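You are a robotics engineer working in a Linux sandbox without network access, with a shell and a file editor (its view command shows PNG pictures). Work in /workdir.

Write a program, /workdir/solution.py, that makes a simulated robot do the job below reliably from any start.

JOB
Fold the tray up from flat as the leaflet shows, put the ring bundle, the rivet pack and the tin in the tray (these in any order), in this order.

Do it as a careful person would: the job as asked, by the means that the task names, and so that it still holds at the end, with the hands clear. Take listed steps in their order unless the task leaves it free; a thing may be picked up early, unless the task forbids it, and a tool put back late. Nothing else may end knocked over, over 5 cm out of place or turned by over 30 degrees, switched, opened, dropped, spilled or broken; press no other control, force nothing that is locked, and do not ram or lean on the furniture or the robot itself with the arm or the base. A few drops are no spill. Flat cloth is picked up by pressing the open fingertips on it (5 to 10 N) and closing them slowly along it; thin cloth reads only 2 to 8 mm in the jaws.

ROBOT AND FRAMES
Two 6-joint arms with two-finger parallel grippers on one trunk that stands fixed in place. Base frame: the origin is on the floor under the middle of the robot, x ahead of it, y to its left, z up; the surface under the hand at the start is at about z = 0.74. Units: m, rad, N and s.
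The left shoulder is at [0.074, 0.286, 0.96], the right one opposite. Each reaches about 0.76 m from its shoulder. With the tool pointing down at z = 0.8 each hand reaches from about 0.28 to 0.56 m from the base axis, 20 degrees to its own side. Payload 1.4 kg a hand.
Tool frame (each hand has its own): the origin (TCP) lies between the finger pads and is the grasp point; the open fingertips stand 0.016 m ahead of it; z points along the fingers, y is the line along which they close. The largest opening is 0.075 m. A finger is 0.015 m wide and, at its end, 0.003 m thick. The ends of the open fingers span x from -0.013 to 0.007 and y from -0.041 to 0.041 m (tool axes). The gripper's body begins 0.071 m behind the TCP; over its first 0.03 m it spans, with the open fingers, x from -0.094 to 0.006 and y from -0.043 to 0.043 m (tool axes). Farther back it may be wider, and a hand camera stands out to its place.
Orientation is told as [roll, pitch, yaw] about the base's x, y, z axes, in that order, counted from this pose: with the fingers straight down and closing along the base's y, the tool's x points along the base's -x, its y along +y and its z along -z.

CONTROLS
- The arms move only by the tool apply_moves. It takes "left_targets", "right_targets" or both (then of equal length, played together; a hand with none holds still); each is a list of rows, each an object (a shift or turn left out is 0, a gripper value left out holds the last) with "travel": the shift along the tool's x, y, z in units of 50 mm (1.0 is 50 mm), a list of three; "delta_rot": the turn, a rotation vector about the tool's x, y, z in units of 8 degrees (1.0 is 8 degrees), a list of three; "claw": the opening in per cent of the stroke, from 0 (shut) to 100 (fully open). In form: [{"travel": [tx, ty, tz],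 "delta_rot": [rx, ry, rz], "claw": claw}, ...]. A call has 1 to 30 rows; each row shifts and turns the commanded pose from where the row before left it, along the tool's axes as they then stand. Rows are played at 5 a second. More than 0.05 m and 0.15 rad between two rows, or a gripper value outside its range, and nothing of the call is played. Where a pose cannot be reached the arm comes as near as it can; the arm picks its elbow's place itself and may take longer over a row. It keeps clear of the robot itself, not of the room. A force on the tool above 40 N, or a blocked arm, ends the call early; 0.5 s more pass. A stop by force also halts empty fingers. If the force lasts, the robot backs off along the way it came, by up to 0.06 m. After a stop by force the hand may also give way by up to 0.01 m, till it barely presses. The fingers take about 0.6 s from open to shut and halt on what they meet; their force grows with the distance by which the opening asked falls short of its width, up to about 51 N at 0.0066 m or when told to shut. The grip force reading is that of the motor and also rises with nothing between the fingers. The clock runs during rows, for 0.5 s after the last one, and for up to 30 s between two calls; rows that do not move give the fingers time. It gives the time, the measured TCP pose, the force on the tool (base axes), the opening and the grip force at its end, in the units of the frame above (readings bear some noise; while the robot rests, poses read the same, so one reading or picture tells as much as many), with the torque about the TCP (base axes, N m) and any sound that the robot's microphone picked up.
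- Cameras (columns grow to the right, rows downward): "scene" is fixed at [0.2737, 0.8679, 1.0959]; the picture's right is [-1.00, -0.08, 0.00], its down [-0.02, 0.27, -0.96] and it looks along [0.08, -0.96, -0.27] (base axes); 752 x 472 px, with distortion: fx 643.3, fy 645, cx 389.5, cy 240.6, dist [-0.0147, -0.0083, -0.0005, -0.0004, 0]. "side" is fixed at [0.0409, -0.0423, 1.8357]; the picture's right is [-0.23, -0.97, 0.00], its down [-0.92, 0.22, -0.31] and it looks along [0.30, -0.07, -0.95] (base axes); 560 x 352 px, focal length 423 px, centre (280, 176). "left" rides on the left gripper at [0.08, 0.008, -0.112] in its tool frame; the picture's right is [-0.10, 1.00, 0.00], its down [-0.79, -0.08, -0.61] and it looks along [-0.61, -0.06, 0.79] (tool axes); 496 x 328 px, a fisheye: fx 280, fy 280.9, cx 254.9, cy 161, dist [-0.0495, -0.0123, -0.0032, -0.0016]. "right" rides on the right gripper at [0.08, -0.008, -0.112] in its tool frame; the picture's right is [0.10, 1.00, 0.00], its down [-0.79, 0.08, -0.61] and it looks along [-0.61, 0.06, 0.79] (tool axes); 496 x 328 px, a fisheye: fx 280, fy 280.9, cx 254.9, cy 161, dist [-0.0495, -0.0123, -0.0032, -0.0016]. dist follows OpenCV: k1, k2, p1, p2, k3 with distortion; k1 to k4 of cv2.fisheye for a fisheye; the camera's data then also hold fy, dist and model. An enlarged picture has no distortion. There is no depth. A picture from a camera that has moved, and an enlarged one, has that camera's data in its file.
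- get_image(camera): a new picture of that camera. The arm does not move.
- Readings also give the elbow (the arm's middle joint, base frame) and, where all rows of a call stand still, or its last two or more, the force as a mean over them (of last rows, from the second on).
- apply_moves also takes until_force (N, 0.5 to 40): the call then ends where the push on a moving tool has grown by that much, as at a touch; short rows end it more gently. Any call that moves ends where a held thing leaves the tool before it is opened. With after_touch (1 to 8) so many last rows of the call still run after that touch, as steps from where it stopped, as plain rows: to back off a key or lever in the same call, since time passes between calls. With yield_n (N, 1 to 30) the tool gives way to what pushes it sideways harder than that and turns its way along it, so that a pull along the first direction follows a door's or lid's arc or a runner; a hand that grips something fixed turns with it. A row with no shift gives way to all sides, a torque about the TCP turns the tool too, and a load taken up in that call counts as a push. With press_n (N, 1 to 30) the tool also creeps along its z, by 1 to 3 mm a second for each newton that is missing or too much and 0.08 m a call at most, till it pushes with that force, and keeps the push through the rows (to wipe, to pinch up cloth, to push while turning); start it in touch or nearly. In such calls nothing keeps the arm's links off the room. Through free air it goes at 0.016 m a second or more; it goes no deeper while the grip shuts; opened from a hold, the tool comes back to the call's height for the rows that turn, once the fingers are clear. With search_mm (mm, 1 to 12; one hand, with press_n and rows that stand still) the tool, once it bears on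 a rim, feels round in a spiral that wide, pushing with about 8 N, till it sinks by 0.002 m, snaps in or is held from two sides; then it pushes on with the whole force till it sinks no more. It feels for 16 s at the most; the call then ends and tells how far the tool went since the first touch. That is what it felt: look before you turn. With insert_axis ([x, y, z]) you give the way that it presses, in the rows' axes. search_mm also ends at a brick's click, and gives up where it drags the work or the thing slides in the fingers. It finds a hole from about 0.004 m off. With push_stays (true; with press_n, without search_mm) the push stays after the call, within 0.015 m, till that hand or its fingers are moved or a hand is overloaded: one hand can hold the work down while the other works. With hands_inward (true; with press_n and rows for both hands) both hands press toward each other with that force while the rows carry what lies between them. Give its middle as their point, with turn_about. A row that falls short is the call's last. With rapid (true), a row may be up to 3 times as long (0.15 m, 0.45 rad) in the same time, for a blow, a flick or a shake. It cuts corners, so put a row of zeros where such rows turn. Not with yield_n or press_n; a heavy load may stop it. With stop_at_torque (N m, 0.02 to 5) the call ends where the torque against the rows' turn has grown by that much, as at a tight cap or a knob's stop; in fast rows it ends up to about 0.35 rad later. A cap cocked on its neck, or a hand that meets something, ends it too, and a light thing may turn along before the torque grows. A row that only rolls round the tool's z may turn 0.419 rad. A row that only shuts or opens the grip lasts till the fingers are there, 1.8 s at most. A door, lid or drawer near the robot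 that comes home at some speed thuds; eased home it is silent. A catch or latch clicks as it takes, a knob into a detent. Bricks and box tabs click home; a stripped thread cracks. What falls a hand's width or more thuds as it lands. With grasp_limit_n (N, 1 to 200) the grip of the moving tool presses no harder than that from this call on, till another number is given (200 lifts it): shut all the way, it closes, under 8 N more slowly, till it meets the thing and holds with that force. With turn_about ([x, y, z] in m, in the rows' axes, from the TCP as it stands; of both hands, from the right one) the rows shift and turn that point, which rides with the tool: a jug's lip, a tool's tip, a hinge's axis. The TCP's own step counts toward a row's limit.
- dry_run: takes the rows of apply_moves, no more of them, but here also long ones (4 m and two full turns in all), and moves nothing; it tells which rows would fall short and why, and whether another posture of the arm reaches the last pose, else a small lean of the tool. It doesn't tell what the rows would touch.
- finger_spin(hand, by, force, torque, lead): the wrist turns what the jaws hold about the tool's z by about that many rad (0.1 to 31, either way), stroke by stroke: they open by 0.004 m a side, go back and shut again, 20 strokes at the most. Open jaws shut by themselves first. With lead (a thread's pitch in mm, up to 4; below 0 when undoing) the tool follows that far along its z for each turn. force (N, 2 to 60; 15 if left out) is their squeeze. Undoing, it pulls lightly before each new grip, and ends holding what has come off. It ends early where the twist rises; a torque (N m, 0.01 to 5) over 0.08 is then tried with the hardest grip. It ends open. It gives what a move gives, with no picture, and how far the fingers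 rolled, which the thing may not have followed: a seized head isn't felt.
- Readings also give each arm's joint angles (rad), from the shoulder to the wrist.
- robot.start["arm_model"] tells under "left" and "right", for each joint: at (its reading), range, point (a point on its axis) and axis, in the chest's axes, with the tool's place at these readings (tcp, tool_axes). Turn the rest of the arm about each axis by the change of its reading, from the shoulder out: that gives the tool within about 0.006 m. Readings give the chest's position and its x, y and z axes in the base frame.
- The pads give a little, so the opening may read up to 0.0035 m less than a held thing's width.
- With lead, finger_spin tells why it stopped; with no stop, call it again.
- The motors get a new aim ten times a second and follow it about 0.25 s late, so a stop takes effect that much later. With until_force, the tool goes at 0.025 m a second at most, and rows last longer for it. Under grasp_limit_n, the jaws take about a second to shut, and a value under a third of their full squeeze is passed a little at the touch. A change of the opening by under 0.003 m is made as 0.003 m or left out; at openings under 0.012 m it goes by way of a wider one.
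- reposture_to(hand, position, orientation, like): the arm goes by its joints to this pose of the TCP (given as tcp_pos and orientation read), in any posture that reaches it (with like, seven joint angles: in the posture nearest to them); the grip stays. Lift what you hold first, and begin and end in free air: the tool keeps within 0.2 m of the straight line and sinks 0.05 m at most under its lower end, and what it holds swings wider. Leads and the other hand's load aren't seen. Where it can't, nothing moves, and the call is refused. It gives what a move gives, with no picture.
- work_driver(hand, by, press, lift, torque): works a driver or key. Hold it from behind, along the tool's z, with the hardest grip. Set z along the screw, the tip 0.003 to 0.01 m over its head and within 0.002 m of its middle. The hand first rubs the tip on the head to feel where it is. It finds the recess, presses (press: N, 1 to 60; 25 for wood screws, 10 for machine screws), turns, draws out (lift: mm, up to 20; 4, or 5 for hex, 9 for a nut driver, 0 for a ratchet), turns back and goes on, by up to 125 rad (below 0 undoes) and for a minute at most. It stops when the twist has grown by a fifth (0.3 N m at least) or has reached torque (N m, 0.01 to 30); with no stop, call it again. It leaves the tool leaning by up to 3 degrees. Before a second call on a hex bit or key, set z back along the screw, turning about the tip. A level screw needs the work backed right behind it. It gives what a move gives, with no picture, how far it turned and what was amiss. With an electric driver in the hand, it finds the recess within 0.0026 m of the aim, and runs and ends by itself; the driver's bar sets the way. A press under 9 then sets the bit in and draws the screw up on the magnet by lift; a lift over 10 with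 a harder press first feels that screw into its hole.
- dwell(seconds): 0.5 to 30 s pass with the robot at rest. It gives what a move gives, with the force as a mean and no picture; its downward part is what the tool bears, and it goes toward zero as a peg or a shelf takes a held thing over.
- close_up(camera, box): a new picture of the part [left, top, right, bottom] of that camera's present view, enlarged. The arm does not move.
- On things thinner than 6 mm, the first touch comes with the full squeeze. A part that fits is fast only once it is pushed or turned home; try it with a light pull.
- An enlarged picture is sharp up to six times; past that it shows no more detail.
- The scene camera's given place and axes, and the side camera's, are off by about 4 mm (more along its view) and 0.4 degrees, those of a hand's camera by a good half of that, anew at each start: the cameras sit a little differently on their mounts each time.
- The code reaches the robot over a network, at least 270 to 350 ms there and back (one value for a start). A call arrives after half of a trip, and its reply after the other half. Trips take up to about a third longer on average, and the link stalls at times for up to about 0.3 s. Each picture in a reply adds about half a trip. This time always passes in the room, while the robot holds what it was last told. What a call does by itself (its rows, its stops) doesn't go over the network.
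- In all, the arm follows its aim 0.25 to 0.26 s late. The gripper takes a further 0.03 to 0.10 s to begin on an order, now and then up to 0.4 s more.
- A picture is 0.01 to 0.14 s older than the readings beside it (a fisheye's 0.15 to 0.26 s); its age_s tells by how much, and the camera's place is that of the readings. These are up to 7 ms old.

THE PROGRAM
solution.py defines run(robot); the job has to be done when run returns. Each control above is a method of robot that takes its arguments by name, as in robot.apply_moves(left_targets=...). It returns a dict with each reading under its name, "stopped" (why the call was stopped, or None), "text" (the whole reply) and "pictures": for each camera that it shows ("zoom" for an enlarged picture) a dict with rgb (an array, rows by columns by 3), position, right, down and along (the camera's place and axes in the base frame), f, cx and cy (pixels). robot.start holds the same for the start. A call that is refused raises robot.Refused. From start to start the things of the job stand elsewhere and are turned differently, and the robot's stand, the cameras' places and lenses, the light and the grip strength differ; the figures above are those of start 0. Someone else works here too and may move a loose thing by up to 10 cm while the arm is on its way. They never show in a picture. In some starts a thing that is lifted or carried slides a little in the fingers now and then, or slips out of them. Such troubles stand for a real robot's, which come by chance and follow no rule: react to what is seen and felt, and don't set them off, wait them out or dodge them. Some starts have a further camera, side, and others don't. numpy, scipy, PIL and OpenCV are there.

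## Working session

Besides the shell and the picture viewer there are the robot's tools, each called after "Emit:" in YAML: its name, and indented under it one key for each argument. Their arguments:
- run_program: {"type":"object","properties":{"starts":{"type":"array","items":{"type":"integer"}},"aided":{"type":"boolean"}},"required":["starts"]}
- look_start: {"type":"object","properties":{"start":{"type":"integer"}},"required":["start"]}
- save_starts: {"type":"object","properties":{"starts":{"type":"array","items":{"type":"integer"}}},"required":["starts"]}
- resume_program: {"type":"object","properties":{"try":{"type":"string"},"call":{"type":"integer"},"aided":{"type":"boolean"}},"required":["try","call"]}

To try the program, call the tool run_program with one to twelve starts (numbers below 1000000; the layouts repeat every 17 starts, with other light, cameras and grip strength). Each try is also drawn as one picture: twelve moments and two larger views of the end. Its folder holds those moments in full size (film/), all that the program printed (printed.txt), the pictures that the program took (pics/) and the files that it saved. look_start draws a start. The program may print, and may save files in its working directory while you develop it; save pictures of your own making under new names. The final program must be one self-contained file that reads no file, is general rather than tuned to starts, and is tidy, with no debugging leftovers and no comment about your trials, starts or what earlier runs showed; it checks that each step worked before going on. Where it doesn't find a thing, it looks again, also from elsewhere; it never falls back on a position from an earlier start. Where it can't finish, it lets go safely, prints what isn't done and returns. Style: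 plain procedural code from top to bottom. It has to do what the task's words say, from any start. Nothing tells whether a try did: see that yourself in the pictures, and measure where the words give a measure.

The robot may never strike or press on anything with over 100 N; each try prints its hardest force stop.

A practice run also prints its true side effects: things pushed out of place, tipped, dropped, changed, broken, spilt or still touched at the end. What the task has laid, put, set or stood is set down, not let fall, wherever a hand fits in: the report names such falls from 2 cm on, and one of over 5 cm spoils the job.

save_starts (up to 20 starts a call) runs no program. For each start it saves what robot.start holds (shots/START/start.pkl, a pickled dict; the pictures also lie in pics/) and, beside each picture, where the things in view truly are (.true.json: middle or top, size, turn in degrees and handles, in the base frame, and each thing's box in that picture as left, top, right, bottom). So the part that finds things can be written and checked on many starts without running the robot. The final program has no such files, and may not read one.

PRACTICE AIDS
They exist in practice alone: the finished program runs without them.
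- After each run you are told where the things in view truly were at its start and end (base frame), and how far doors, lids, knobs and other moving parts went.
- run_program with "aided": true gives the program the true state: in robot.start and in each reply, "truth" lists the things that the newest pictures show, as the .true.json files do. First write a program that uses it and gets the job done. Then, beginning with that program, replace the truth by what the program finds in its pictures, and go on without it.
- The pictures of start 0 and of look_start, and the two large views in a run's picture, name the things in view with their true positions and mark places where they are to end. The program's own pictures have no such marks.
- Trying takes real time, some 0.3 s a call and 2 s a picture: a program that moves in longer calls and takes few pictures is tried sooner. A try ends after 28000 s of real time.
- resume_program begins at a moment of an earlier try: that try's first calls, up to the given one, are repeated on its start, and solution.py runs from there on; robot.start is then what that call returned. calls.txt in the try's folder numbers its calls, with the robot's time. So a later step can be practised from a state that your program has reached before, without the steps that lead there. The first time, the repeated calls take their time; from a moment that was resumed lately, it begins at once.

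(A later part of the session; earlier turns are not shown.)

```bash
cd /workdir; cat src/a_motion.py
```

```text
"""Fold a roll-end card tray up from its flat blank, then put the ring bundle, the rivet pack and the tin in it.

Lengths are in metres and angles in degrees, but for joint angles. The tray's frame has its origin on the table under
the middle of the tray's floor, x across the long walls, y toward the ends and z up. A long wall is named by the sign
of its x (NEAR or FAR), an end by the hand on its side. All seeing is done with the two hand cameras.
"""
import re
from itertools import product
from types import SimpleNamespace

import cv2
import numpy as np
from scipy.spatial.transform import Rotation

X, Y, Z = np.eye(3)
TABLE = 0.74
WORLD = (TABLE * Z, np.eye(3))
HANDS = ('left', 'right')
SIDE = {'left': 1, 'right': -1}
OTHER = {'left': 'right', 'right': 'left'}
NEAR, FAR = -1, 1

DOWN = np.diag([-1.0, 1.0, -1.0])
TIP = np.array([0, 0, 0.016])
WRIST = np.array([-0.044, 0, -0.166])
OPEN = 0.075
JOINT_LOW = np.array([-2.583, -1.536, 0.35, -1.536, 0.035, -2.059])
JOINT_HIGH = np.array([3.019, 2.059, 3.054, 1.536, 3.107, 2.059])
JOINT_STIFFNESS = np.array([80.0, 80, 80, 11, 11, 10])
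# How far an arm may be off its readings: six joint offsets, five sags under gravity, its camera's shift and turn.
ARM_SPREAD = np.r_[np.radians([3, 3, 3, 3, 3, 3, 0.7, 0.7, 1.5, 1.5, 0.7]), [0.002] * 3, np.radians([0.25] * 3)]
# The corners of a gripper and its camera in the tool frame.
HULL = np.array([(x, y, z) for x in (-0.087, 0.006) for y in (-0.062, 0.062) for z in (-0.052, -0.07)]
                + [(x, y, z) for x, z in ((-0.007, 0.016), (-0.047, -0.018), (0.007, 0.016), (0.007, -0.018)) for y in (-0.045, 0.045)]
                + [(0.1, y, z) for y in (-0.016, 0.016) for z in (-0.1, -0.124)])

S = SimpleNamespace()


class Snag(Exception):
    """A step went wrong and may be tried again."""


# ---------------------------------------------------------------- arm geometry

def turn(axis, degrees):
    return Rotation.from_rotvec(axis * np.radians(degrees)).as_matrix()


def twist(a, b):
    """Rotation vector from axes a to axes b, in a."""
    return Rotation.from_matrix(a.T @ b).as_rotvec()


def between(a, b, share):
    return a[0] + (b[0] - a[0]) * share, a[1] @ Rotation.from_rotvec(twist(a[1], b[1]) * share).as_matrix()


def downward(yaw=0, lean=0, side=0):
    """Tool axes: fingers down, leaning toward the camera by lean and along the jaws by side, then turned by yaw."""
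    return turn(Z, yaw) @ turn(X, side) @ turn(Y, -lean) @ DOWN


def across(hand, lean=0, tilt=0):
    """Jaws across the long walls, the hand leaning toward its own end and tilted toward -x."""
    return turn(Y, -tilt) @ downward(-90 * SIDE[hand], lean)


def along(hand, lean=0):
    """Jaws across the end walls, the hand leaning toward its own end."""
    return downward(side=-SIDE[hand] * lean)


def arm_base(hand):
    return S.chest + [0.06, 0.3 * SIDE[hand], 0]


def joints_for(hand, pose):
    position, axes = pose
    mirror = -SIDE[hand]
    wrist = position + axes @ WRIST - arm_base(hand)
    azimuth = np.arctan2(wrist[1], wrist[0])
    outward, sideways = np.array([[np.cos(azimuth), np.sin(azimuth), 0], [-np.sin(azimuth), np.cos(azimuth), 0]])
    swing = np.arcsin(np.clip(axes[:, 2] @ sideways, -1, 1))
    pitch = np.arctan2(axes[:, 2] @ outward, axes[2, 2]) % (2 * np.pi)
    r, z = wrist @ outward - 0.02 - 0.074 * np.sin(pitch), wrist[2] - 0.074 * np.cos(pitch)
    bend = np.arccos(np.clip((r * r + z * z - 0.264 ** 2 - 0.2522 ** 2) / (2 * 0.264 * 0.2522), -1, 1))
    shoulder = np.arctan2(r, z) - np.arctan2(0.2522 * np.sin(bend), 0.264 + 0.2522 * np.cos(bend))
    unrolled = (np.cos(pitch) * outward - np.sin(pitch) * Z) @ axes
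    roll = np.arctan2(-unrolled[1], unrolled[0])
    return np.array([azimuth * mirror, shoulder, bend + 0.24, pitch - shoulder - bend - 0.24,
                     np.pi / 2 - swing * mirror, roll * mirror])


def pose_for(hand, q):
    mirror = -SIDE[hand]
    azimuth, pitch, swing, roll = q[0] * mirror, q[1] + q[2] + q[3], (np.pi / 2 - q[4]) * mirror, q[5] * mirror
    outward, sideways = np.array([[np.cos(azimuth), np.sin(azimuth), 0], [-np.sin(azimuth), np.cos(azimuth), 0]])
    slopes = np.array([q[1], q[1] + q[2] - 0.24, pitch, pitch + np.pi / 2])
    upper, fore, link, x = np.outer(np.sin(slopes), outward) + np.outer(np.cos(slopes), Z)
    y, z = np.cos(swing) * sideways - np.sin(swing) * link, np.cos(swing) * link + np.sin(swing) * sideways
    axes = np.array([np.cos(roll) * x + np.sin(roll) * y, np.cos(roll) * y - np.sin(roll) * x, z]).T
    return arm_base(hand) + 0.02 * outward + 0.264 * upper + 0.2522 * fore + 0.074 * link - axes @ WRIST, axes


def joint_errors(q, arm):
    """True less read joint angles: an offset each, and a sag that grows with gravity's lever on the joint."""
    pitch = q[1] + q[2] + q[3]
    wrist = np.sin(pitch) * (0.55 + 0.45 * np.sin(q[4]))
    elbow = 0.25 * wrist + np.sin(q[1] + q[2] - 0.24)
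    roll = np.sin(pitch) * np.sin(q[5]) + np.cos(pitch) * np.cos(q[4]) * np.cos(q[5])
    return arm[:6] + np.r_[0, arm[6:11] * [0.6 * elbow + np.sin(q[1]), elbow, wrist, np.cos(pitch) * np.cos(q[4]), roll]]


def body_gap(hand, pose):
    """How far a hand keeps from the platform that the arms stand on and from its own arm's foot."""
    points = pose[0] + HULL @ pose[1].T
    beyond = np.abs(points - S.chest - [0, 0, -0.1415]) - [0.165, 0.436, 0.0435]
    platform = np.linalg.norm(np.maximum(beyond, 0), axis=1) + np.minimum(beyond.max(1), 0)
    return min(platform.min(), np.linalg.norm((points - arm_base(hand))[:, :2], axis=1).min() - 0.08)


def reading(hand):
    axes = Rotation.from_euler('xyz', S.reply[hand + '_orientation']).as_matrix() @ DOWN
    return np.array(S.reply[hand + '_tcp_pos']), axes


def opening(hand):
    return S.reply[hand + '_grip_width']


def true_pose(hand):
    q = joints_for(hand, reading(hand))
    position, axes = pose_for(hand, q + joint_errors(q, S.arm[hand]))
    return position + S.tip_rise[hand] * Z, axes


def tray_frame():
    return np.array([S.tray['x'], S.tray['y'], TABLE]), turn(Z, S.tray['yaw'])


def where(hand, point=TIP, frame=None):
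    """Where a point of the tool is, in the tray's frame unless another is given."""
    origin, frame_axes = frame or tray_frame()
    position, axes = true_pose(hand)
    return (position + axes @ point - origin) @ frame_axes


def aim_joints(hand, place, axes, point=TIP, frame=None):
    origin, frame_axes = frame or tray_frame()
    axes = frame_axes @ axes
    q = joints_for(hand, (origin + frame_axes @ place - axes @ point - S.tip_rise[hand] * Z, axes))
    return q - joint_errors(q, S.arm[hand])


def reaches(hand, place, axes, margin=0.01):
    """Whether the fingertips can be at this place over the table, so far clear of the robot's body."""
    q = aim_joints(hand, place, axes, TIP, WORLD)
    return min((q - JOINT_LOW).min(), (JOINT_HIGH - q).min()) > 0.07 and body_gap(hand, pose_for(hand, q)) > margin


def aim(hand, place, axes, point=TIP, press=0, push=0, frame=None):
    """The command that brings a point of the tool to a place and makes the soft joints press down and push there."""
    q = aim_joints(hand, place, axes, point, frame)
    force = (frame or tray_frame())[1] @ (push - press * Z)
    if force.any():
        work = [(p + a @ point) @ force for p, a in (pose_for(hand, q + 1e-5 * e) for e in np.eye(7, 6))]
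        strain = (np.array(work[:6]) - work[6]) / 1e-5 / JOINT_STIFFNESS
        for share in np.linspace(1, 0.4, 13):
            loaded = q + share * strain
            if body_gap(hand, pose_for(hand, loaded)) > 0.005 and min((loaded - JOINT_LOW).min(), (JOINT_HIGH - loaded).min()) > 0.01:
                break
        q = loaded
    return pose_for(hand, q)


# ---------------------------------------------------------------- moving

def note(reply):
    """Keep a reply's readings and count the clicks heard."""
    S.reply = {**S.reply, **reply}
    S.clicks += str(reply.get('heard')).count('click')
    return reply


def play(paths, jaws, **options):
    """Play equally long lists of poses and openings. Returns how many of them were played and why no more."""
    count = len(next(iter(paths.values())))
    for first in range(0, count, 30):
        targets = {}
        for hand, path in paths.items():
            rows = targets[hand + '_targets'] = []
            for index, pose in enumerate(path[first:first + 30], first):
                position, axes = S.command[hand]
                rows.append({'travel': ((pose[0] - position) @ axes / 0.05).tolist(),
                             'delta_rot': (np.degrees(twist(axes, pose[1])) / 8).tolist()})
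                if hand in jaws:
                    rows[-1]['claw'] = float(np.clip(jaws[hand][index] / OPEN * 100, 0, 100))
                S.command[hand] = pose
        reply = note(S.robot.apply_moves(**targets, **options))
        trouble = reply['stopped'] or ''.join(re.findall('.*out of reach.*', reply['text']))
        if trouble:
            for hand in HANDS if 'blocked' in trouble else paths:
                S.command[hand] = reading(hand)
                S.adrift.add(hand)
            row = re.search(r'row (\d+)', trouble)
            return first + (int(row[1]) if row else 1), trouble
    return count, ''


def rows_between(starts, ends, step):
    need = max(max(np.linalg.norm(ends[hand][0] - starts[hand][0]) / step,
                   np.linalg.norm(twist(starts[hand][1], ends[hand][1])) / min(0.12, 6 * step)) for hand in ends)
    count = max(int(np.ceil(need - 1e-6)), 1)
    return {hand: [between(starts[hand], ends[hand], (i + 1) / count) for i in range(count)] for hand in ends}


def move(goals, jaws=None, step=0.03, still=0, carrying=False, **options):
    """Move hands in straight lines through their lists of commands. An opening may be a pair, from and to."""
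    paths, last = {hand: [] for hand in goals}, S.command
    for index in range(max(map(len, goals.values()))):
        ends = {hand: goal[min(index, len(goal) - 1)] for hand, goal in goals.items()}
        for hand, rows in rows_between(last, ends, step).items():
            paths[hand] += rows
        last = ends
    moving = len(next(iter(paths.values())))
    paths = {hand: path + [last[hand]] * still for hand, path in paths.items()}
    jaws = {hand: np.interp(range(moving + still), [0, max(moving, 1)], np.broadcast_to(width, 2))
            for hand, width in (jaws or {}).items()}
    for _ in range(3):
        played, trouble = play(paths, jaws, **options)
        if not trouble:
            return
        if carrying or not ('left the tool' in trouble or 'blocked' in trouble):
            break
        played = min(played, len(next(iter(paths.values()))) - 1)
        lead = rows_between(S.command, {hand: path[played] for hand, path in paths.items()}, 0.02)
        paths = {hand: lead[hand] + path[played + 1:] for hand, path in paths.items()}
        jaws = {hand: np.r_[[width[played]] * len(lead[hand]), width[played + 1:]] for hand, width in jaws.items()}
    raise Snag(trouble)


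def go(hand, goals, jaws=None, **options):
    move({hand: goals}, None if jaws is None else {hand: jaws}, **options)


def settle(goals):
    """In free air, take up what the hands have fallen short of their commands."""
    for attempt in range(4):
        gaps = {hand: np.linalg.norm(reading(hand)[0] - goal[0]) + 0.15 * np.linalg.norm(twist(reading(hand)[1], goal[1]))
                for hand, goal in goals.items()}
        off = [hand for hand in goals if gaps[hand] > (0.004 if hand in S.adrift else 0.007)]
        S.adrift -= set(goals)
        if not off or attempt and max(gaps.values()) < 0.009:
            return
        S.command.update({hand: reading(hand) for hand in off})
        move({hand: [goals[hand]] for hand in off}, step=0.02, still=1)
    raise Snag('a hand does not get to its place')


def travel(goals, jaws=None):
    """Move hands through free air by their joints, never sagging under the straight line."""
    paths = {}
    for hand, goal in goals.items():
        start = S.command[hand]
        q_start, q_goal = joints_for(hand, start), joints_for(hand, goal)
        paths[hand] = []
        for share in np.linspace(0, 1, 41):
            position, axes = pose_for(hand, q_start + (q_goal - q_start) * share)
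            position[2] = max(position[2], start[0][2] + (goal[0][2] - start[0][2]) * share - 0.01)
            paths[hand].append((position, axes))
    length = max(sum(max(np.linalg.norm(b[0] - a[0]) / 0.03, np.linalg.norm(twist(a[1], b[1])) / 0.11)
                     for a, b in zip(path, path[1:])) for path in paths.values())
    picks = np.linspace(0, 40, min(int(length) + 2, 41)).round().astype(int)[1:]
    move({hand: [path[i] for i in picks] for hand, path in paths.items()}, jaws, step=0.04, still=1)
    settle(goals)


def park(hands=HANDS):
    """Bring hands over their ends of the folding place, from where their cameras see the tray."""
    travel({hand: aim(hand, [S.home, SIDE[hand] * 0.19, 0.14], across(hand, 5), frame=WORLD) for hand in hands},
           dict.fromkeys(hands, 0))


def stand_aside(hands=HANDS):
    goals = {hand: aim(hand, [0.3, SIDE[hand] * 0.33, 0.18], downward(), frame=WORLD) for hand in hands}
    if any(np.linalg.norm(goal[0] - S.command[hand][0]) > 0.02 for hand, goal in goals.items()):
        travel(goals)


def back_off():
    """Let go of everything and draw the hands up out of the work."""
    S.holding = None
    for hand in HANDS:
        S.command[hand] = position, axes = reading(hand)
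        S.adrift.add(hand)
        low = TABLE + 0.11 - position[2]
        if low > 0:
            width = min(opening(hand) + 0.03, OPEN)
            go(hand, [], width, still=4)
            drawn = position - axes[:, 2] * min(low, 0.06)
            drawn[0] += max(0.012 - body_gap(hand, (drawn, axes)), 0)
            go(hand, [(drawn, axes), (np.r_[drawn[:2], TABLE + 0.12], axes)], width, step=0.015)


def touch_off(hand, point, height):
    """Correct a hand's height from a fingertip that is known to press on something this high."""
    S.tip_rise[hand] += np.clip(0.6 * (height - where(hand, point)[2]), -0.004, 0.004)
```

```bash
cd /workdir; cat src/b_vision.py
```

```text
# ---------------------------------------------------------------- pictures

def prism(outline, low, high):
    return np.vstack([np.c_[outline, np.full(len(outline), z)] for z in np.linspace(low, high, 4)])


def gripper_parts(width):
    """A gripper's two fingers and its body, as points in its tool frame."""
    finger = np.array([(x, width / 2 + y, TIP[2] - up) for up in np.linspace(0, 0.077, 12)
                       for x in np.linspace(0.007, -0.007 - up, 3) for y in (0, 0.003 + 0.22 * up + 0.009 * (up > 0.07))])
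    body = np.array(list(product((-0.095, 0.012), np.linspace(-0.052, 0.052, 5), (-0.066, -0.2))))
    return [finger, finger * [1, -1, 1], body]


def to_pixels(view, points):
    """Pixels of points given in the camera's axes."""
    radius = np.hypot(points[:, 0], points[:, 1]) + 1e-9
    angle = np.arctan2(radius, points[:, 2])
    angle = angle * np.polyval(view.lens, np.minimum(angle, 1.2) ** 2)
    return points[:, :2] * (angle / radius)[:, None] * view.focal + view.middle


def camera_pose(view, arm=None):
    arm = S.arm[view.hand] if arm is None else arm
    position, axes = pose_for(view.hand, view.joints + joint_errors(view.joints, arm))
    return position + axes @ (view.mount[0] + arm[11:14]), axes @ cv2.Rodrigues(arm[14:17])[0] @ view.mount[1]


def project(view, points, camera=None):
    origin, axes = camera or camera_pose(view)
    return to_pixels(view, (points - origin) @ axes)


def on_level(view, pixel, height):
    """The point at a height above the table that a pixel shows, or None."""
    offset = (pixel - view.middle) / view.focal
    radius = np.linalg.norm(offset) + 1e-9
    angles = np.linspace(0, 1.2, 50)
    angle = np.interp(radius, angles * np.polyval(view.lens, angles ** 2), angles)
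    origin, axes = camera_pose(view)
    ray = axes @ np.r_[offset / radius * np.sin(angle), np.cos(angle)]
    return origin + ray * (TABLE + height - origin[2]) / ray[2] if ray[2] < -0.2 else None


def sample(image, pixels):
    """An image's values at pixels, zero outside of it."""
    grid = pixels.reshape(len(pixels), -1, 2).astype(np.float32)
    return cv2.remap(image, grid[..., 0], grid[..., 1], cv2.INTER_LINEAR).reshape(pixels.shape[:-1])


def silhouette(size, pixels, splits=None):
    """Mask of the polygons into which the pixels split, or else of their convex hull."""
    mask = np.zeros(size, np.uint8)
    pixels = np.round(pixels * 8).astype(np.int32)
    for polygon in [cv2.convexHull(pixels)] if splits is None else np.split(pixels, splits):
        cv2.fillPoly(mask, [polygon], 1, shift=3)
    return mask


def read_view(hand, picture):
    """A picture with its camera, its colours as they differ from the table's, and what the grippers leave in view."""
    position, axes = reading(hand)
    view = SimpleNamespace(
        hand=hand, joints=joints_for(hand, (position, axes)), lens=np.r_[np.array(picture['dist'])[::-1], 1],
        focal=np.array([picture['f'], picture['fy']]), middle=np.array([picture['cx'], picture['cy']]),
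        mount=((picture['position'] - position) @ axes,
               axes.T @ np.column_stack([picture['right'], picture['down'], picture['along']])))
    image = cv2.GaussianBlur(picture['rgb'].astype(np.float32), (0, 0), 0.9) + 2
    light, red, blue = image.mean(2), np.log(image[..., 0] / image[..., 1]), np.log(image[..., 2] / image[..., 1])
    bright = light > 0.6 * np.percentile(light, 90)
    coolest = bright & (red - blue <= np.percentile((red - blue)[bright], 20))
    S.casts[hand].append((np.median(red[coolest]), np.median(blue[coolest])))
    cast = np.median(S.casts[hand], axis=0).astype(np.float32)
    level = np.percentile(light[coolest], 70)
    if level > 250:
        level = max(level, np.median(light[-60:, 150:-150]) / 0.2)
    view.red, view.blue, view.light = red - cast[0], blue - cast[1], light / np.float32(level)

    hidden = np.zeros(light.shape, np.uint8)
    for part in gripper_parts(opening(hand)):
        hidden |= silhouette(light.shape, to_pixels(view, (part - view.mount[0]) @ view.mount[1]))
    position, axes = true_pose(OTHER[hand])
    origin, camera_axes = camera_pose(view)
    for part in gripper_parts(opening(OTHER[hand])):
        points = (position + part @ axes.T - origin) @ camera_axes
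        if points[:, 2].max() > 0.05:
            hidden |= silhouette(light.shape, to_pixels(view, points[points[:, 2] > 0]))
    rows, columns = np.indices(light.shape)
    hidden |= np.hypot(columns - light.shape[1] / 2, rows - light.shape[0] / 2) > 0.54 * light.shape[1]
    view.seen = cv2.dilate(hidden, np.ones((13, 13), np.uint8)) == 0

    warmth = (0.2 * view.red - 0.28 * view.blue) / 0.118
    brown = (np.abs(0.28 * view.red + 0.2 * view.blue) < 0.06) & (warmth < 2.2)
    known = view.seen & brown & (view.light > np.where(warmth > 0.5, 0.14, 0.38))
    view.card = (np.clip(3 * (warmth - 0.5), -1, 1) * known).astype(np.float32)
    return view


def snap(hands=HANDS):
    """A view from each of these hands. A picture that is badly exposed is taken again."""
    views = []
    for hand in hands:
        for _ in range(3):
            picture = note(S.robot.get_image(camera=hand))['pictures'][hand]
            if 70 < np.percentile(picture['rgb'], 85) < 254:
                break
        views.append(read_view(hand, picture))
    return views


def table_grid():
    """Points on the table a centimetre apart, rows along x and columns along y."""
    return np.stack(np.meshgrid(np.linspace(0.1, 0.75, 66), np.linspace(-0.6, 0.6, 121), TABLE, indexing='ij'), -1)[:, :, 0]


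def from_above(views, images):
    """The mean of the views' images over the table grid, and where any of them sees it."""
    grid = table_grid()
    total, count = np.zeros((2,) + grid.shape[:2])
    for view, image in zip(views, images):
        pixels = project(view, grid.reshape(-1, 3)).reshape(grid.shape[:2] + (2,))
        total += sample((image * view.seen).astype(np.float32), pixels)
        count += sample(view.seen.astype(np.float32), pixels)
    return total / np.maximum(count, 0.5), count > 0.5


# ---------------------------------------------------------------- fitting outlines to pictures
# A score image is +1 where a pixel looks like the thing sought, -1 where it doesn't and 0 where that isn't known.

def edge_offsets(score, pixels, splits, reach):
    """For the model's points on its outline: index, outward normal, offset to the edge seen, and the share that fits."""
    soft = cv2.GaussianBlur(silhouette(score.shape, pixels, splits).astype(np.float32), (0, 0), 1.5)
    slope = np.column_stack([sample(soft, pixels - e) - sample(soft, pixels + e) for e in np.eye(2)])
    steep = np.linalg.norm(slope, axis=1)
    inside = (pixels > 3).all(1) & (pixels < np.array(score.shape[::-1]) - 4).all(1)
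    index = np.flatnonzero(inside & (steep > 0.3) & (np.abs(sample(soft, pixels) - 0.6) < 0.2))
    if not len(index):
        return index, np.zeros((0, 2)), np.zeros(0), np.zeros(0, bool)
    normals = slope[index] / steep[index, None]
    steps = np.arange(-reach - 2, reach + 3)
    profile = sample(score, pixels[index, None] + normals[:, None] * steps[:, None])
    last = np.clip(profile.cumsum(1).argmax(1), 1, len(steps) - 3)
    before, inner, outer, after = (profile[np.arange(len(index)), last + k] for k in (-1, 0, 1, 2))
    found = (before > 0.3) & (inner > 0) & (outer <= 0) & (after < -0.3)
    offsets = steps[last] + inner / np.maximum(inner - outer, 1e-6)
    within, without = profile[:, reach - 1], profile[:, reach + 5]
    fits = ((within > 0) & (without < 0))[np.minimum(np.abs(within), np.abs(without)) > 0.3]
    return index[found], normals[found], offsets[found], fits


def fit(scores, model, splits, start, prior, spread, reaches):
    """Adjust the values of which model() makes pixels for each score image, till the outlines lie on the edges.

    Returns the values and, for each image, which of the outline's visible points fit.
    """
    values = np.array(start, float)
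    for reach in reaches:
        pixels = model(values)
        nudged = [model(values + nudge) for nudge in np.diag(spread * 1e-3)]
        matrix, vector = np.eye(len(values)), (prior - values) / spread
        for number, score in enumerate(scores):
            index, normals, offsets, _ = edge_offsets(score, pixels[number], splits, reach)
            slopes = np.array([((other[number] - pixels[number])[index] * normals).sum(1) for other in nudged]) * 1e3
            noise = max(reach / 3, 1.2)
            weights = 0.3 / (noise ** 2 + offsets ** 2)
            matrix += slopes * weights @ slopes.T
            vector += slopes @ (weights * offsets)
        values += np.linalg.solve(matrix, vector) * spread
    return values, [edge_offsets(score, pixels, splits, 3)[3] for score, pixels in zip(scores, model(values))]


def cover(scores, pixels, splits):
    """By how many pixels the score images speak for a silhouette."""
    return sum(float(score[silhouette(score.shape, these, splits) > 0].sum()) for score, these in zip(scores, pixels))


# ---------------------------------------------------------------- the tray's shape and place

CREASE, EDGE, END, EAR_HINGE, HEIGHT = 0.066, 0.1185, 0.1005, 0.0985, 0.053


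def dotted(*corners):
    """Points about a centimetre apart round a polygon whose corners are given in millimetres."""
    corners = np.array(corners) / 1000
    counts = np.ceil(np.linalg.norm(np.roll(corners, -1, 0) - corners, axis=1) / 0.011).astype(int)
    return np.vstack([np.linspace(a, b, count, endpoint=False) for a, b, count in zip(corners, np.roll(corners, -1, 0), counts)])


FLOOR_PANEL = dotted((-66, -100.5), (66, -100.5), (66, 100.5), (-66, 100.5))
WALL_PANEL = dotted((0, -99.5), (52.5, -99.5), (52.5, 99.5), (0, 99.5))
EAR_PANEL = dotted((0, 2), (57, 2), (60.8, 6), (60.8, 35), (36.5, 48.5), (0, 51))
END_PANELS = {'outer': (0.0525, dotted((0, -64), (52.5, -64), (52.5, 64), (0, 64))),
              'top': (0.005, dotted((0, -64), (5, -64), (5, 64), (0, 64))),
              'inner': (0.049, dotted((0, -64), (49, -61), (49, -48), (51, -46), (51, -24), (49, -22),
                                      (49, 22), (51, 24), (51, 46), (49, 48), (49, 61), (0, 64)))}
PLACE = ['x', 'y', 'yaw']
WALLS = [('wall', wall) for wall in (NEAR, FAR)]
EARS = [('ear', wall, end) for wall in (NEAR, FAR) for end in HANDS]
FLAPS = [(panel, end) for end in HANDS for panel in END_PANELS]
FLAT = dict.fromkeys(WALLS + EARS + FLAPS, 0.0)


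def tray_panels(tray):
    """The outlines of the tray's panels in its own frame, given its hinges' angles."""
    panels = [FLOOR_PANEL @ [X, Y]]
    for wall in (NEAR, FAR):
        angle = np.radians(tray['wall', wall])
        up, inward = np.cos(angle) * wall * X + np.sin(angle) * Z, np.cos(angle) * Z - np.sin(angle) * wall * X
        panels.append(wall * CREASE * X + WALL_PANEL @ [up, Y])
        for end in HANDS:
            angle = np.radians(tray['ear', wall, end])
            out = np.cos(angle) * SIDE[end] * Y + np.sin(angle) * inward
            panels.append(wall * CREASE * X + SIDE[end] * EAR_HINGE * Y + EAR_PANEL @ [out, up])
    for end in HANDS:
        hinge, angle = SIDE[end] * END * Y, 0
        for name, (length, outline) in END_PANELS.items():
            angle += np.radians(tray[name, end])
            out = np.cos(angle) * SIDE[end] * Y + np.sin(angle) * Z
            panels.append(hinge + outline @ [out, X])
            hinge = hinge + length * out
    return panels


TRAY_SPLITS = np.cumsum([len(panel) for panel in tray_panels(FLAT)])[:-1]
BLANK = np.vstack(tray_panels(FLAT))


def laid(points, x, y, yaw):
    """Points of a thing that stands on the table at this place."""
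    cos, sin = np.cos(np.radians(yaw)), np.sin(np.radians(yaw))
    return points @ [[cos, sin, 0], [-sin, cos, 0], Z] + [x, y, TABLE + 0.001]


def tray_place():
    return np.array([S.tray[key] for key in PLACE])


def find_blank(views):
    """The rough place of the flat blank."""
    card = from_above(views, [view.card for view in views])[0].astype(np.float32)
    best = []
    for yaw in range(-90, 90, 5):
        template = silhouette((51, 51), laid(BLANK, 0, 0, yaw)[:, 1::-1] * 100 + 25, TRAY_SPLITS).astype(np.float32)
        match = cv2.filter2D(card, -1, template / template.sum(), borderType=cv2.BORDER_CONSTANT)
        best.append((match.max(), *table_grid().reshape(-1, 3)[match.argmax(), :2], yaw))
    return np.array(max(best)[1:])


def fit_arms(rounds):
    """The arms' errors and the blank's places that fit rounds of views of it, and how well the last round fits."""
    size = len(ARM_SPREAD)

    def unpack(values):
        return dict(zip(HANDS, values[:2 * size].reshape(2, -1))), values[2 * size:].reshape(-1, 3)

    def model(values):
        arms, places = unpack(values)
        blanks = [laid(BLANK, *place) for place in places]
        return [project(view, blank, camera_pose(view, arms[view.hand]))
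                for (views, _), blank in zip(rounds, blanks) for view in views]

    places = np.concatenate([place for _, place in rounds])
    values, fits = fit([view.card for views, _ in rounds for view in views], model, TRAY_SPLITS,
                       np.r_[S.arm['left'], S.arm['right'], places], np.r_[np.zeros(2 * size), places],
                       np.r_[ARM_SPREAD, ARM_SPREAD, [0.1, 0.1, 30] * len(rounds)],
                       (20, 10, 5, 4) if len(rounds) > 1 else (48, 48, 36, 24, 14, 8, 5, 4))
    count = len(rounds[-1][0])
    shares = [these.mean() for these in fits[-count:] if len(these) > 15]
    return *unpack(values), min(shares) if len(shares) >= count / 2 else 0


def calibrate(views):
    """Fit the arms' errors and the flat blank's place to these views of it and to earlier ones."""
    for guides in (views, views[::2], views[1::2]):
        rounds = S.rounds[:1] + S.rounds[1:][-3:] + [(views, find_blank(guides))]
        arms, places, quality = fit_arms(rounds)
        if quality > 0.5:
            S.arm, S.rounds = arms, [(these, place) for (these, _), place in zip(rounds, places)]
            S.tray.update(zip(PLACE, places[-1]))
            return
    raise Snag('the blank is not seen clearly')


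def fit_tray(views, tray, moved):
    """The tray as these views show it, the hinges that were moved sought over all their range, and how well it fits."""
    scores, cameras = [view.card for view in views], [camera_pose(view) for view in views]

    def pixels(tray):
        points = laid(np.vstack(tray_panels(tray)), tray['x'], tray['y'], tray['yaw'])
        return [project(view, points, camera) for view, camera in zip(views, cameras)]

    def refine(tray, keys, reaches):
        spread = np.array([0.03, 0.03, 15] + [20 if key in moved else 3 for key in keys[3:]])
        start = np.array([tray[key] for key in keys])
        values, fits = fit(scores, lambda values: pixels({**tray, **dict(zip(keys, values))}), TRAY_SPLITS,
                           start, start, spread, reaches)
        return {**tray, **dict(zip(keys, values))}, np.concatenate(fits)

    tray, _ = refine(tray, PLACE, (40, 24, 12))
    for key in moved:
        angles = np.r_[tray[key], 0:110:12]
        merits = [cover(scores, pixels({**tray, key: angle}), TRAY_SPLITS) - abs(angle - tray[key]) for angle in angles]
        tray[key] = angles[np.argmax(merits)]
    tray, fits = refine(tray, PLACE + [key for key in FLAT if key in moved or key[0] != 'inner'], (12, 7, 4, 4))
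    return tray, fits.sum() / max(len(fits), 30)


def look(views, moved=None):
    """Find the tray's place and hinge angles anew. moved gives the angles expected of hinges that were worked on."""
    expected = {**S.tray, **(moved or {})}
    tray, quality = fit_tray(views, expected, list(moved or ()))
    if quality < 0.6:
        points, scores = np.vstack(tray_panels(expected)), [view.card for view in views]
        places = tray_place() + list(product(np.linspace(-0.12, 0.12, 9), np.linspace(-0.12, 0.12, 9), (-24, -12, 0, 12, 24)))
        merits = [cover(scores, [project(view, laid(points, *place)) for view in views], TRAY_SPLITS) for place in places]
        expected.update(zip(PLACE, places[np.argmax(merits)]))
        again = fit_tray(views, expected, [key for key in FLAT if key[0] != 'inner'])
        tray, quality = max((tray, quality), again, key=lambda result: result[1])
    if quality < 0.45:
        raise Snag('the tray is not seen clearly')
    S.tray = tray


# ---------------------------------------------------------------- the three things

# Length, width, height and corner radius of each thing, as it stands and as it would lie if it had tipped over.
SHAPES = {'ring bundle': [(0.054, 0.035, 0.042, 0.012), (0.054, 0.042, 0.035, 0.004)],
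          'rivet pack': [(0.07, 0.045, 0.032, 0.001), (0.07, 0.032, 0.045, 0.001)],
          'tin': [(0.049, 0.049, 0.032, 0.0245), (0.049, 0.032, 0.049, 0.001)]}


def body_points(shape):
    length, width, height, radius = shape
    angles = np.radians([quarter + part for quarter in range(0, 360, 90) for part in (1, 30, 60, 89)])
    ways = np.column_stack([np.cos(angles), np.sin(angles)])
    outline = np.sign(ways) * [length / 2 - radius, width / 2 - radius] + ways * radius
    return prism(np.vstack([outline, (outline + np.roll(outline, 1, 0))[::4] / 2]), 0, height)


def gap_to(thing, points):
    """Horizontal distance of points from a thing's footprint, negative within it."""
    length, width, _, radius = thing.shape
    local = (np.asarray(points)[..., :2] - thing.place[:2]) @ turn(Z, thing.place[2])[:2, :2]
    beyond = np.abs(local) - [length / 2 - radius, width / 2 - radius]
    return np.linalg.norm(np.maximum(beyond, 0), axis=-1) + np.minimum(beyond.max(-1), 0) - radius


def thing_score(view, name):
    """Score image of a thing by its colour, labels and ties filled in, and the middles of its patches."""
    if name == 'ring bundle':
        colour = (view.light < 0.3) & (np.abs(view.red) < 0.25) & (view.red - view.blue < 0.25)
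    elif name == 'rivet pack':
        colour = (view.red < -0.2) & (view.blue < -0.1) & (view.light > 0.1)
    else:
        colour = (view.red > 0.5) & (view.blue > -0.3) & (view.light > 0.1)
    colour = cv2.morphologyEx((colour & view.seen).astype(np.uint8), cv2.MORPH_CLOSE, np.ones((7, 7), np.uint8))
    colour = cv2.morphologyEx(colour, cv2.MORPH_OPEN, np.ones((2, 2), np.uint8), anchor=(0, 0))
    middles = []
    for contour in cv2.findContours(colour, cv2.RETR_EXTERNAL, cv2.CHAIN_APPROX_SIMPLE)[0]:
        hull = cv2.convexHull(contour)
        if 80 < cv2.contourArea(hull) < 30000:
            cv2.fillPoly(colour, [hull], 1)
            middles.append((hull.min(0) + hull.max(0))[0] / 2)
    return (cv2.GaussianBlur(colour.astype(np.float32), (0, 0), 0.8) * 2 - 1) * view.seen, middles


def likeness(scores, pixels):
    """Near 1 where the patches fill the silhouettes and end at them."""
    agreeing = area = 0
    for score, these in zip(scores, pixels):
        inner = silhouette(score.shape, these) > 0
        outer = silhouette(score.shape, these.mean(0) + 1.4 * (these - these.mean(0))) > 0
        agreeing += (score[inner] > 0).sum() - (score[outer & ~inner] > 0).sum()
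        area += (score[inner] != 0).sum() + 0.15 * (cv2.contourArea(cv2.convexHull(these.astype(np.float32))) * inner.any())
    return 1.15 * agreeing / max(area, 200)


def spot(name, views):
    """The thing's place and shape as these views show it, or None."""
    scores, middles = zip(*[thing_score(view, name) for view in views])
    cameras = [camera_pose(view) for view in views]

    def pixels(shape, place):
        points = laid(body_points(shape), *place)
        return [project(view, points, camera) for view, camera in zip(views, cameras)]

    def merit(shape, place):
        return likeness(scores, pixels(shape, place))

    upright = SHAPES[name][0]
    places = [on_level(view, middle, upright[2] / 2) for view, these in zip(views, middles) for middle in these]
    places = [np.r_[place[:2], 45] for place in places if place is not None and 0.15 < place[0] < 0.8 and abs(place[1]) < 0.62]
    if not places:
        return None
    rough, results = max(places, key=lambda place: merit(upright, place)), []
    for shape in SHAPES[name]:
        place = rough
        for reaches in ((14, 8), (8, 5, 4)):
            place = max((np.r_[place[:2], yaw] for yaw in range(0, 180, 20)), key=lambda place: merit(shape, place))
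            place, _ = fit(scores, lambda values: pixels(shape, values), None, place, place, np.array([0.03, 0.03, 40]), reaches)
        results.append(SimpleNamespace(place=place, shape=shape, merit=merit(shape, place) - 0.04 * (shape != upright)))
    best = max(results, key=lambda result: result.merit)
    return best if best.merit > 0.4 else None
```

```bash
cd /workdir; cat src/c_things.py
```

```text
# ---------------------------------------------------------------- looking round

# Viewpoints of the left hand, mirrored for the right: fingertips' x, y and height, yaw, lean, side lean, opening.
WIDE_VIEWS = [(0.27, 0.13, 0.21, 0, 0, 0, 0), (0.28, 0.33, 0.21, -10, 0, 0, 0), (0.39, 0.27, 0.19, 5, 12, 0, OPEN),
              (0.37, 0.26, 0.17, -75, 10, 0, OPEN), (0.33, 0.12, 0.18, -15, 0, -22, 0)]
# The same, with x counted from the folding place and the hands turned as they will be for the folding.
CLOSE_VIEWS = [(-0.05, 0.11, 0.11, 0, 0, 0, 0), (0, 0.13, 0.09, 0, 0, -45, 0), (0.05, 0.18, 0.09, -90, 30, 0, 0),
               (0, 0.16, 0.11, -90, 12, 22, 0), (-0.04, 0.16, 0.11, -90, 10, -15, 0), (0, 0.19, 0.14, -90, 5, 0, 0)]


def views_from(viewpoints, ahead=0):
    views = []
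    for x, y, height, yaw, lean, side, width in viewpoints:
        travel({hand: aim(hand, [x + ahead, SIDE[hand] * y, height], downward(SIDE[hand] * yaw, lean, SIDE[hand] * side),
                          frame=WORLD) for hand in HANDS}, dict.fromkeys(HANDS, width))
        views += snap()
    return views


def survey():
    """Find the blank, the things, the free parts of the table and a place to fold at."""
    views = views_from(WIDE_VIEWS)
    calibrate(views)
    S.things = {name: spot(name, views) for name in SHAPES}
    grid = table_grid()
    bare = from_above(views, [(np.hypot(view.red, view.blue) < 0.055) & (view.light > 0.4) for view in views])[0] > 0.5
    blank = silhouette(bare.shape, (laid(BLANK, *tray_place()) - grid[0, 0])[:, 1::-1] * 100, TRAY_SPLITS)
    S.free = bare | (cv2.dilate(blank, np.ones((3, 3), np.uint8)) > 0)
    ahead, open_rows = grid[:, 0, 0], S.free[:, np.abs(grid[0, :, 1]) < 0.175].mean(1) > 0.55
    near_edge, far_edge = ahead[open_rows.argmax()] - 0.005, ahead[~open_rows & (ahead > 0.48)].min(initial=1) - 0.005
    S.home = np.clip(near_edge + EDGE + 0.012, np.clip(far_edge - EDGE - 0.026, 0.365, 0.385), 0.43)
    return True


def search(name):
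    """Look for a thing from where the hands are, then from all round."""
    for viewpoints, ahead in (([], 0), (WIDE_VIEWS[1:3], 0), (WIDE_VIEWS, 0.04)):
        S.things[name] = spot(name, views_from(viewpoints, ahead) or snap())
        if S.things[name]:
            return
    raise Snag(f'the {name} is not in sight')


# ---------------------------------------------------------------- picking and placing

# Where each thing should go in the tray: y, and the yaw of its long side.
SLOTS = {'ring bundle': (0.056, 0), 'rivet pack': (-0.05, 0), 'tin': (0.005, 90)}
GRIP_FORCE = 10


def block(x, y, yaw, length, width, height=HEIGHT):
    return SimpleNamespace(place=np.array([x, y, yaw]), shape=(length, width, height, 0))


def tray_block():
    return block(*tray_place(), 2 * CREASE, 2 * END)


def obstacles(name):
    """The other things, and the tray's walls once they stand."""
    others = [thing for other, thing in S.things.items() if thing and other != name]
    if S.tray['wall', FAR] < 45:
        return others
    middles = laid(np.array([CREASE * X, -CREASE * X, (END - 0.002) * Y, (0.002 - END) * Y]), *tray_place())
    sizes = [(0.003, 2 * END)] * 2 + [(2 * CREASE, 0.008)] * 2
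    return others + [block(x, y, S.tray['yaw'], *size) for (x, y, _), size in zip(middles, sizes)]


def room(points, things):
    """The least horizontal gap between things and those of the points that lie under their tops."""
    return min((gap_to(thing, points[points[:, 2] < TABLE + thing.shape[2] + 0.003]).min(initial=1) for thing in things),
               default=1)


def finger_points(tip, axes, width):
    return tip + TABLE * Z + (np.vstack(gripper_parts(width)[:2]) - TIP) @ axes.T


def choose_grasp(name):
    """The handiest way to take a thing across its narrow side, or None."""
    thing, others, best = S.things[name], obstacles(name), (np.inf, None)
    length, width, height, _ = thing.shape
    yaws = range(-180, 180, 15) if length == width else [(thing.place[2] + half) % 360 - 180 for half in (0, 180)]
    for hand, yaw, lean, side in product(HANDS, yaws, (10, 20, 0, 30, -10, -20), (0, -10, 10, -20, 20)):
        cost = (abs(lean - 11) + 3 * abs(side) + 0.1 * abs(yaw + 30 * SIDE[hand])
                + 150 * np.linalg.norm(thing.place[:2] - arm_base(hand)[:2]))
        axes = downward(yaw, lean, side)
        tip = np.r_[thing.place[:2], max(0.33 * height, 0.005 + OPEN / 2 * np.sin(np.radians(abs(side))))]
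        hover = tip - 0.078 * axes[:, 2]
        if cost < best[0] and reaches(hand, tip, axes) and reaches(hand, hover, axes):
            jaws = min(width + 0.03, OPEN)
            cost += 1e4 * max(0.008 - room(finger_points(tip, axes, jaws), others), 0)
            if cost < best[0]:
                best = cost, SimpleNamespace(hand=hand, tip=tip, hover=hover, axes=axes, yaw=yaw, lean=lean, side=side, jaws=jaws)
    return best[1]


def upright(grasp):
    return grasp is not None and grasp.side == 0 and 0 <= grasp.lean <= 20


def go_over(name):
    """Bring an open hand over a thing, again and again till its camera sees it lie as the grasp was planned."""
    for _ in range(5):
        if not S.things[name]:
            search(name)
        planned, grasp = S.things[name], choose_grasp(name)
        if not grasp:
            raise Snag(f'the {name} is out of reach')
        stand_aside([OTHER[grasp.hand]])
        travel({grasp.hand: aim(grasp.hand, grasp.hover, grasp.axes, frame=WORLD)}, {grasp.hand: OPEN})
        seen = S.things[name] = spot(name, snap([grasp.hand]))
        exact = choose_grasp(name) if seen else None
        if (exact and exact.hand == grasp.hand and np.linalg.norm(seen.place[:2] - planned.place[:2]) < 0.015
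                and np.linalg.norm(twist(exact.axes, grasp.axes)) < 0.35):
            return exact
    raise Snag(f'the {name} does not stay in view')


def holds(hand, name):
    return -0.014 < opening(hand) - S.things[name].shape[1] < 0.009


def carry_path(name, grasp, place, yaw):
    """Commands that carry a thing low over the table and over what stands in between to above a place, or None."""
    hand, shares = grasp.hand, np.linspace(0, 1, 13)
    line = grasp.tip[:2] + np.outer(shares, place - grasp.tip[:2])
    needs = np.full(len(line), 0.015)
    for thing in obstacles(name):
        needs = np.maximum(needs, (gap_to(thing, line) < 0.07) * (thing.shape[2] + 0.02))
    heights = (needs - np.maximum(np.linalg.norm(line[:, None] - line, axis=2) - 0.02, 0)).max(1) + grasp.tip[2]
    for last_yaw in sorted((yaw + 180 * half for half in range(-3, 4)), key=lambda angle: abs(angle - grasp.yaw))[:3]:
        path = [(np.r_[point, height], downward(grasp.yaw + share * (last_yaw - grasp.yaw), grasp.lean, grasp.side * (1 - share)))
                for point, height, share in zip(line, heights, shares)]
        if all(reaches(hand, *pose) for pose in path[2:] + [(np.r_[place, grasp.tip[2]], path[-1][1])]):
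            return path
    return None


def shift(name, grasp, choose_place):
    """Take a thing, carry it to the place chosen for it and set it down there."""
    hand, thing = grasp.hand, S.things[name]
    path = choose_place(name, grasp)
    if not path:
        raise Snag(f'no place for the {name}')
    pose = lambda tip, axes: aim(hand, tip, axes, frame=WORLD)
    go(hand, [pose(grasp.hover, grasp.axes), pose(grasp.tip, grasp.axes)], grasp.jaws, step=0.015, still=1)
    go(hand, [], 0, still=5, grasp_limit_n=GRIP_FORCE)
    try:
        if not holds(hand, name):
            raise Snag(f'the {name} is not in the jaws')
        go(hand, [pose(*point) for point in path], step=0.025, still=1, carrying=True)
        tip, axes = path[-1]
        if gap_to(tray_block(), tip) < 0:
            tip, axes = follow_tray(hand, tip, axes)
        if not holds(hand, name):
            raise Snag(f'the {name} has slipped out')
        low = np.r_[tip[:2], 0.33 * thing.shape[2]]
        go(hand, [pose(tip, axes), pose(low, axes)], step=0.012, still=1, carrying=True)
        if where(hand, frame=WORLD)[2] > low[2] + 0.016:
            raise Snag(f'the {name} does not go down')
    except Snag:
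        if holds(hand, name) and np.linalg.norm(where(hand, frame=WORLD) - grasp.tip) > 0.015:
            here = np.argmin([np.linalg.norm(point[0][:2] - where(hand, frame=WORLD)[:2]) for point in path])
            go(hand, [pose(*point) for point in path[here::-1]] + [pose(grasp.tip, grasp.axes)], step=0.02, still=1)
        S.things[name] = None
        raise
    width = min(opening(hand) + 0.011, OPEN)
    go(hand, [], width, still=3)
    go(hand, [pose(np.r_[tip[:2], 0.09], axes)], width, step=0.015)
    thing.place = np.r_[tip[:2], np.degrees(np.arctan2(axes[1, 1], axes[0, 1])) - 90]


def follow_tray(hand, tip, axes):
    """The same pose over the tray, after a fresh look at where the tray is."""
    origin, frame_axes = tray_frame()
    look(snap([hand]))
    change = tray_frame()[1] @ frame_axes.T
    return tray_frame()[0] - TABLE * Z + change @ (tip + TABLE * Z - origin), change @ axes


def work_zone(height):
    """Blocks that the blank and the hands will sweep, which things this high must keep out of."""
    zone = [block(S.home, 0, 0, 0.33, 0.4), block(S.home + 0.04, 0, 0, 0.16, 0.7 if height > 0.035 else 0.61)]
    for place in np.linspace(tray_place(), [S.home, 0, 0], 6):
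        zone += [block(*place, 0.265, 0.35), block(*place, 0.16, 0.45)]
    return zone


def in_the_way(name):
    thing = S.things[name]
    return room(laid(body_points(thing.shape), *thing.place), work_zone(thing.shape[2])) < 0


def place_aside(name, grasp):
    """A carry to the nearest free spot of the table that is out of the way and in easy reach."""
    thing, grid = S.things[name], table_grid()
    free = (S.free | (gap_to(thing, grid) < 0.025)).astype(np.uint8)
    good = cv2.distanceTransform(free, cv2.DIST_L2, 5) >= 5.5
    radius = np.linalg.norm(body_points(thing.shape)[:, :2], axis=1).max()
    for area in work_zone(thing.shape[2]):
        good &= gap_to(area, grid) > radius + 0.008
    for other in obstacles(name):
        good &= gap_to(other, grid) > radius + 0.04
    good &= (np.linalg.norm(grid[..., :2] - arm_base(grasp.hand)[:2], axis=-1) < 0.47) & (grid[..., 0] > 0.295)
    for place in sorted(grid[good][:, :2], key=lambda point: np.linalg.norm(point - thing.place[:2]))[:60:3]:
        for change in (0, -30, 30, -60, 60):
            path = carry_path(name, grasp, place, grasp.yaw + change)
            if path:
                return path
    return None


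def place_in_tray(name, grasp):
    """A carry to the spot in the tray that is nearest to the thing's slot and leaves room for it and the fingers."""
    thing, others, spots = S.things[name], obstacles(name), []
    for x, y, yaw in product((-0.025, 0, 0.025), np.linspace(-0.064, 0.064, 65), (0, 90)):
        place, world_yaw = laid(np.array([x, y, 0]), *tray_place())[:2], S.tray['yaw'] + yaw
        fingers = [finger_points(np.r_[place, grasp.tip[2]], downward(world_yaw + half, grasp.lean), thing.shape[1] + 0.004)
                   for half in (0, 180)]
        gap = min(room(laid(body_points(thing.shape), *place, world_yaw), others), room(np.vstack(fingers), others) + 0.004)
        if all(gap_to(other, place) > 0 for other in others):
            astray = np.hypot(x, y - SLOTS[name][0]) + 0.03 * (yaw != SLOTS[name][1])
            spots.append((min(gap, 0.012) - 0.15 * astray, gap, place, world_yaw))
    for _, gap, place, yaw in sorted(spots, key=lambda found: -found[0])[:20]:
        path = carry_path(name, grasp, place, yaw) if gap > 0.002 else None
        if path:
            return path
    return None


def clear_away(name):
    """Set a thing aside if it lies where the folding needs room."""
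    if not S.things[name]:
        search(name)
    if in_the_way(name):
        grasp = go_over(name)
        shift(name, grasp, place_aside)
        S.things[name] = spot(name, snap([grasp.hand]))
    return S.things[name] and not in_the_way(name)


def in_tray(name):
    thing = S.things[name]
    return bool(thing) and gap_to(tray_block(), laid(body_points(thing.shape), *thing.place)).max() < 0.002


def check_tray(hand, names):
    """Look into the tray from above and find it and these things in it."""
    stand_aside([OTHER[hand]])
    travel({hand: aim(hand, [0, SIDE[hand] * 0.03, 0.13], across(hand))}, {hand: OPEN})
    views = snap([hand])
    look(views)
    S.things.update({name: spot(name, views) for name in names})


def put_in(name):
    """Put a thing in the tray; one that is awkward to reach is first brought nearer."""
    if not S.things[name]:
        search(name)
    hand = 'left' if S.things[name].place[1] > 0 else 'right'
    if not in_tray(name):
        grasp = go_over(name)
        if not upright(grasp):
            shift(name, grasp, place_aside)
            grasp = go_over(name)
        hand = grasp.hand
        shift(name, grasp, place_in_tray)
    check_tray(hand, [other for other in SHAPES if other == name or in_tray(other)])
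    return in_tray(name)
```

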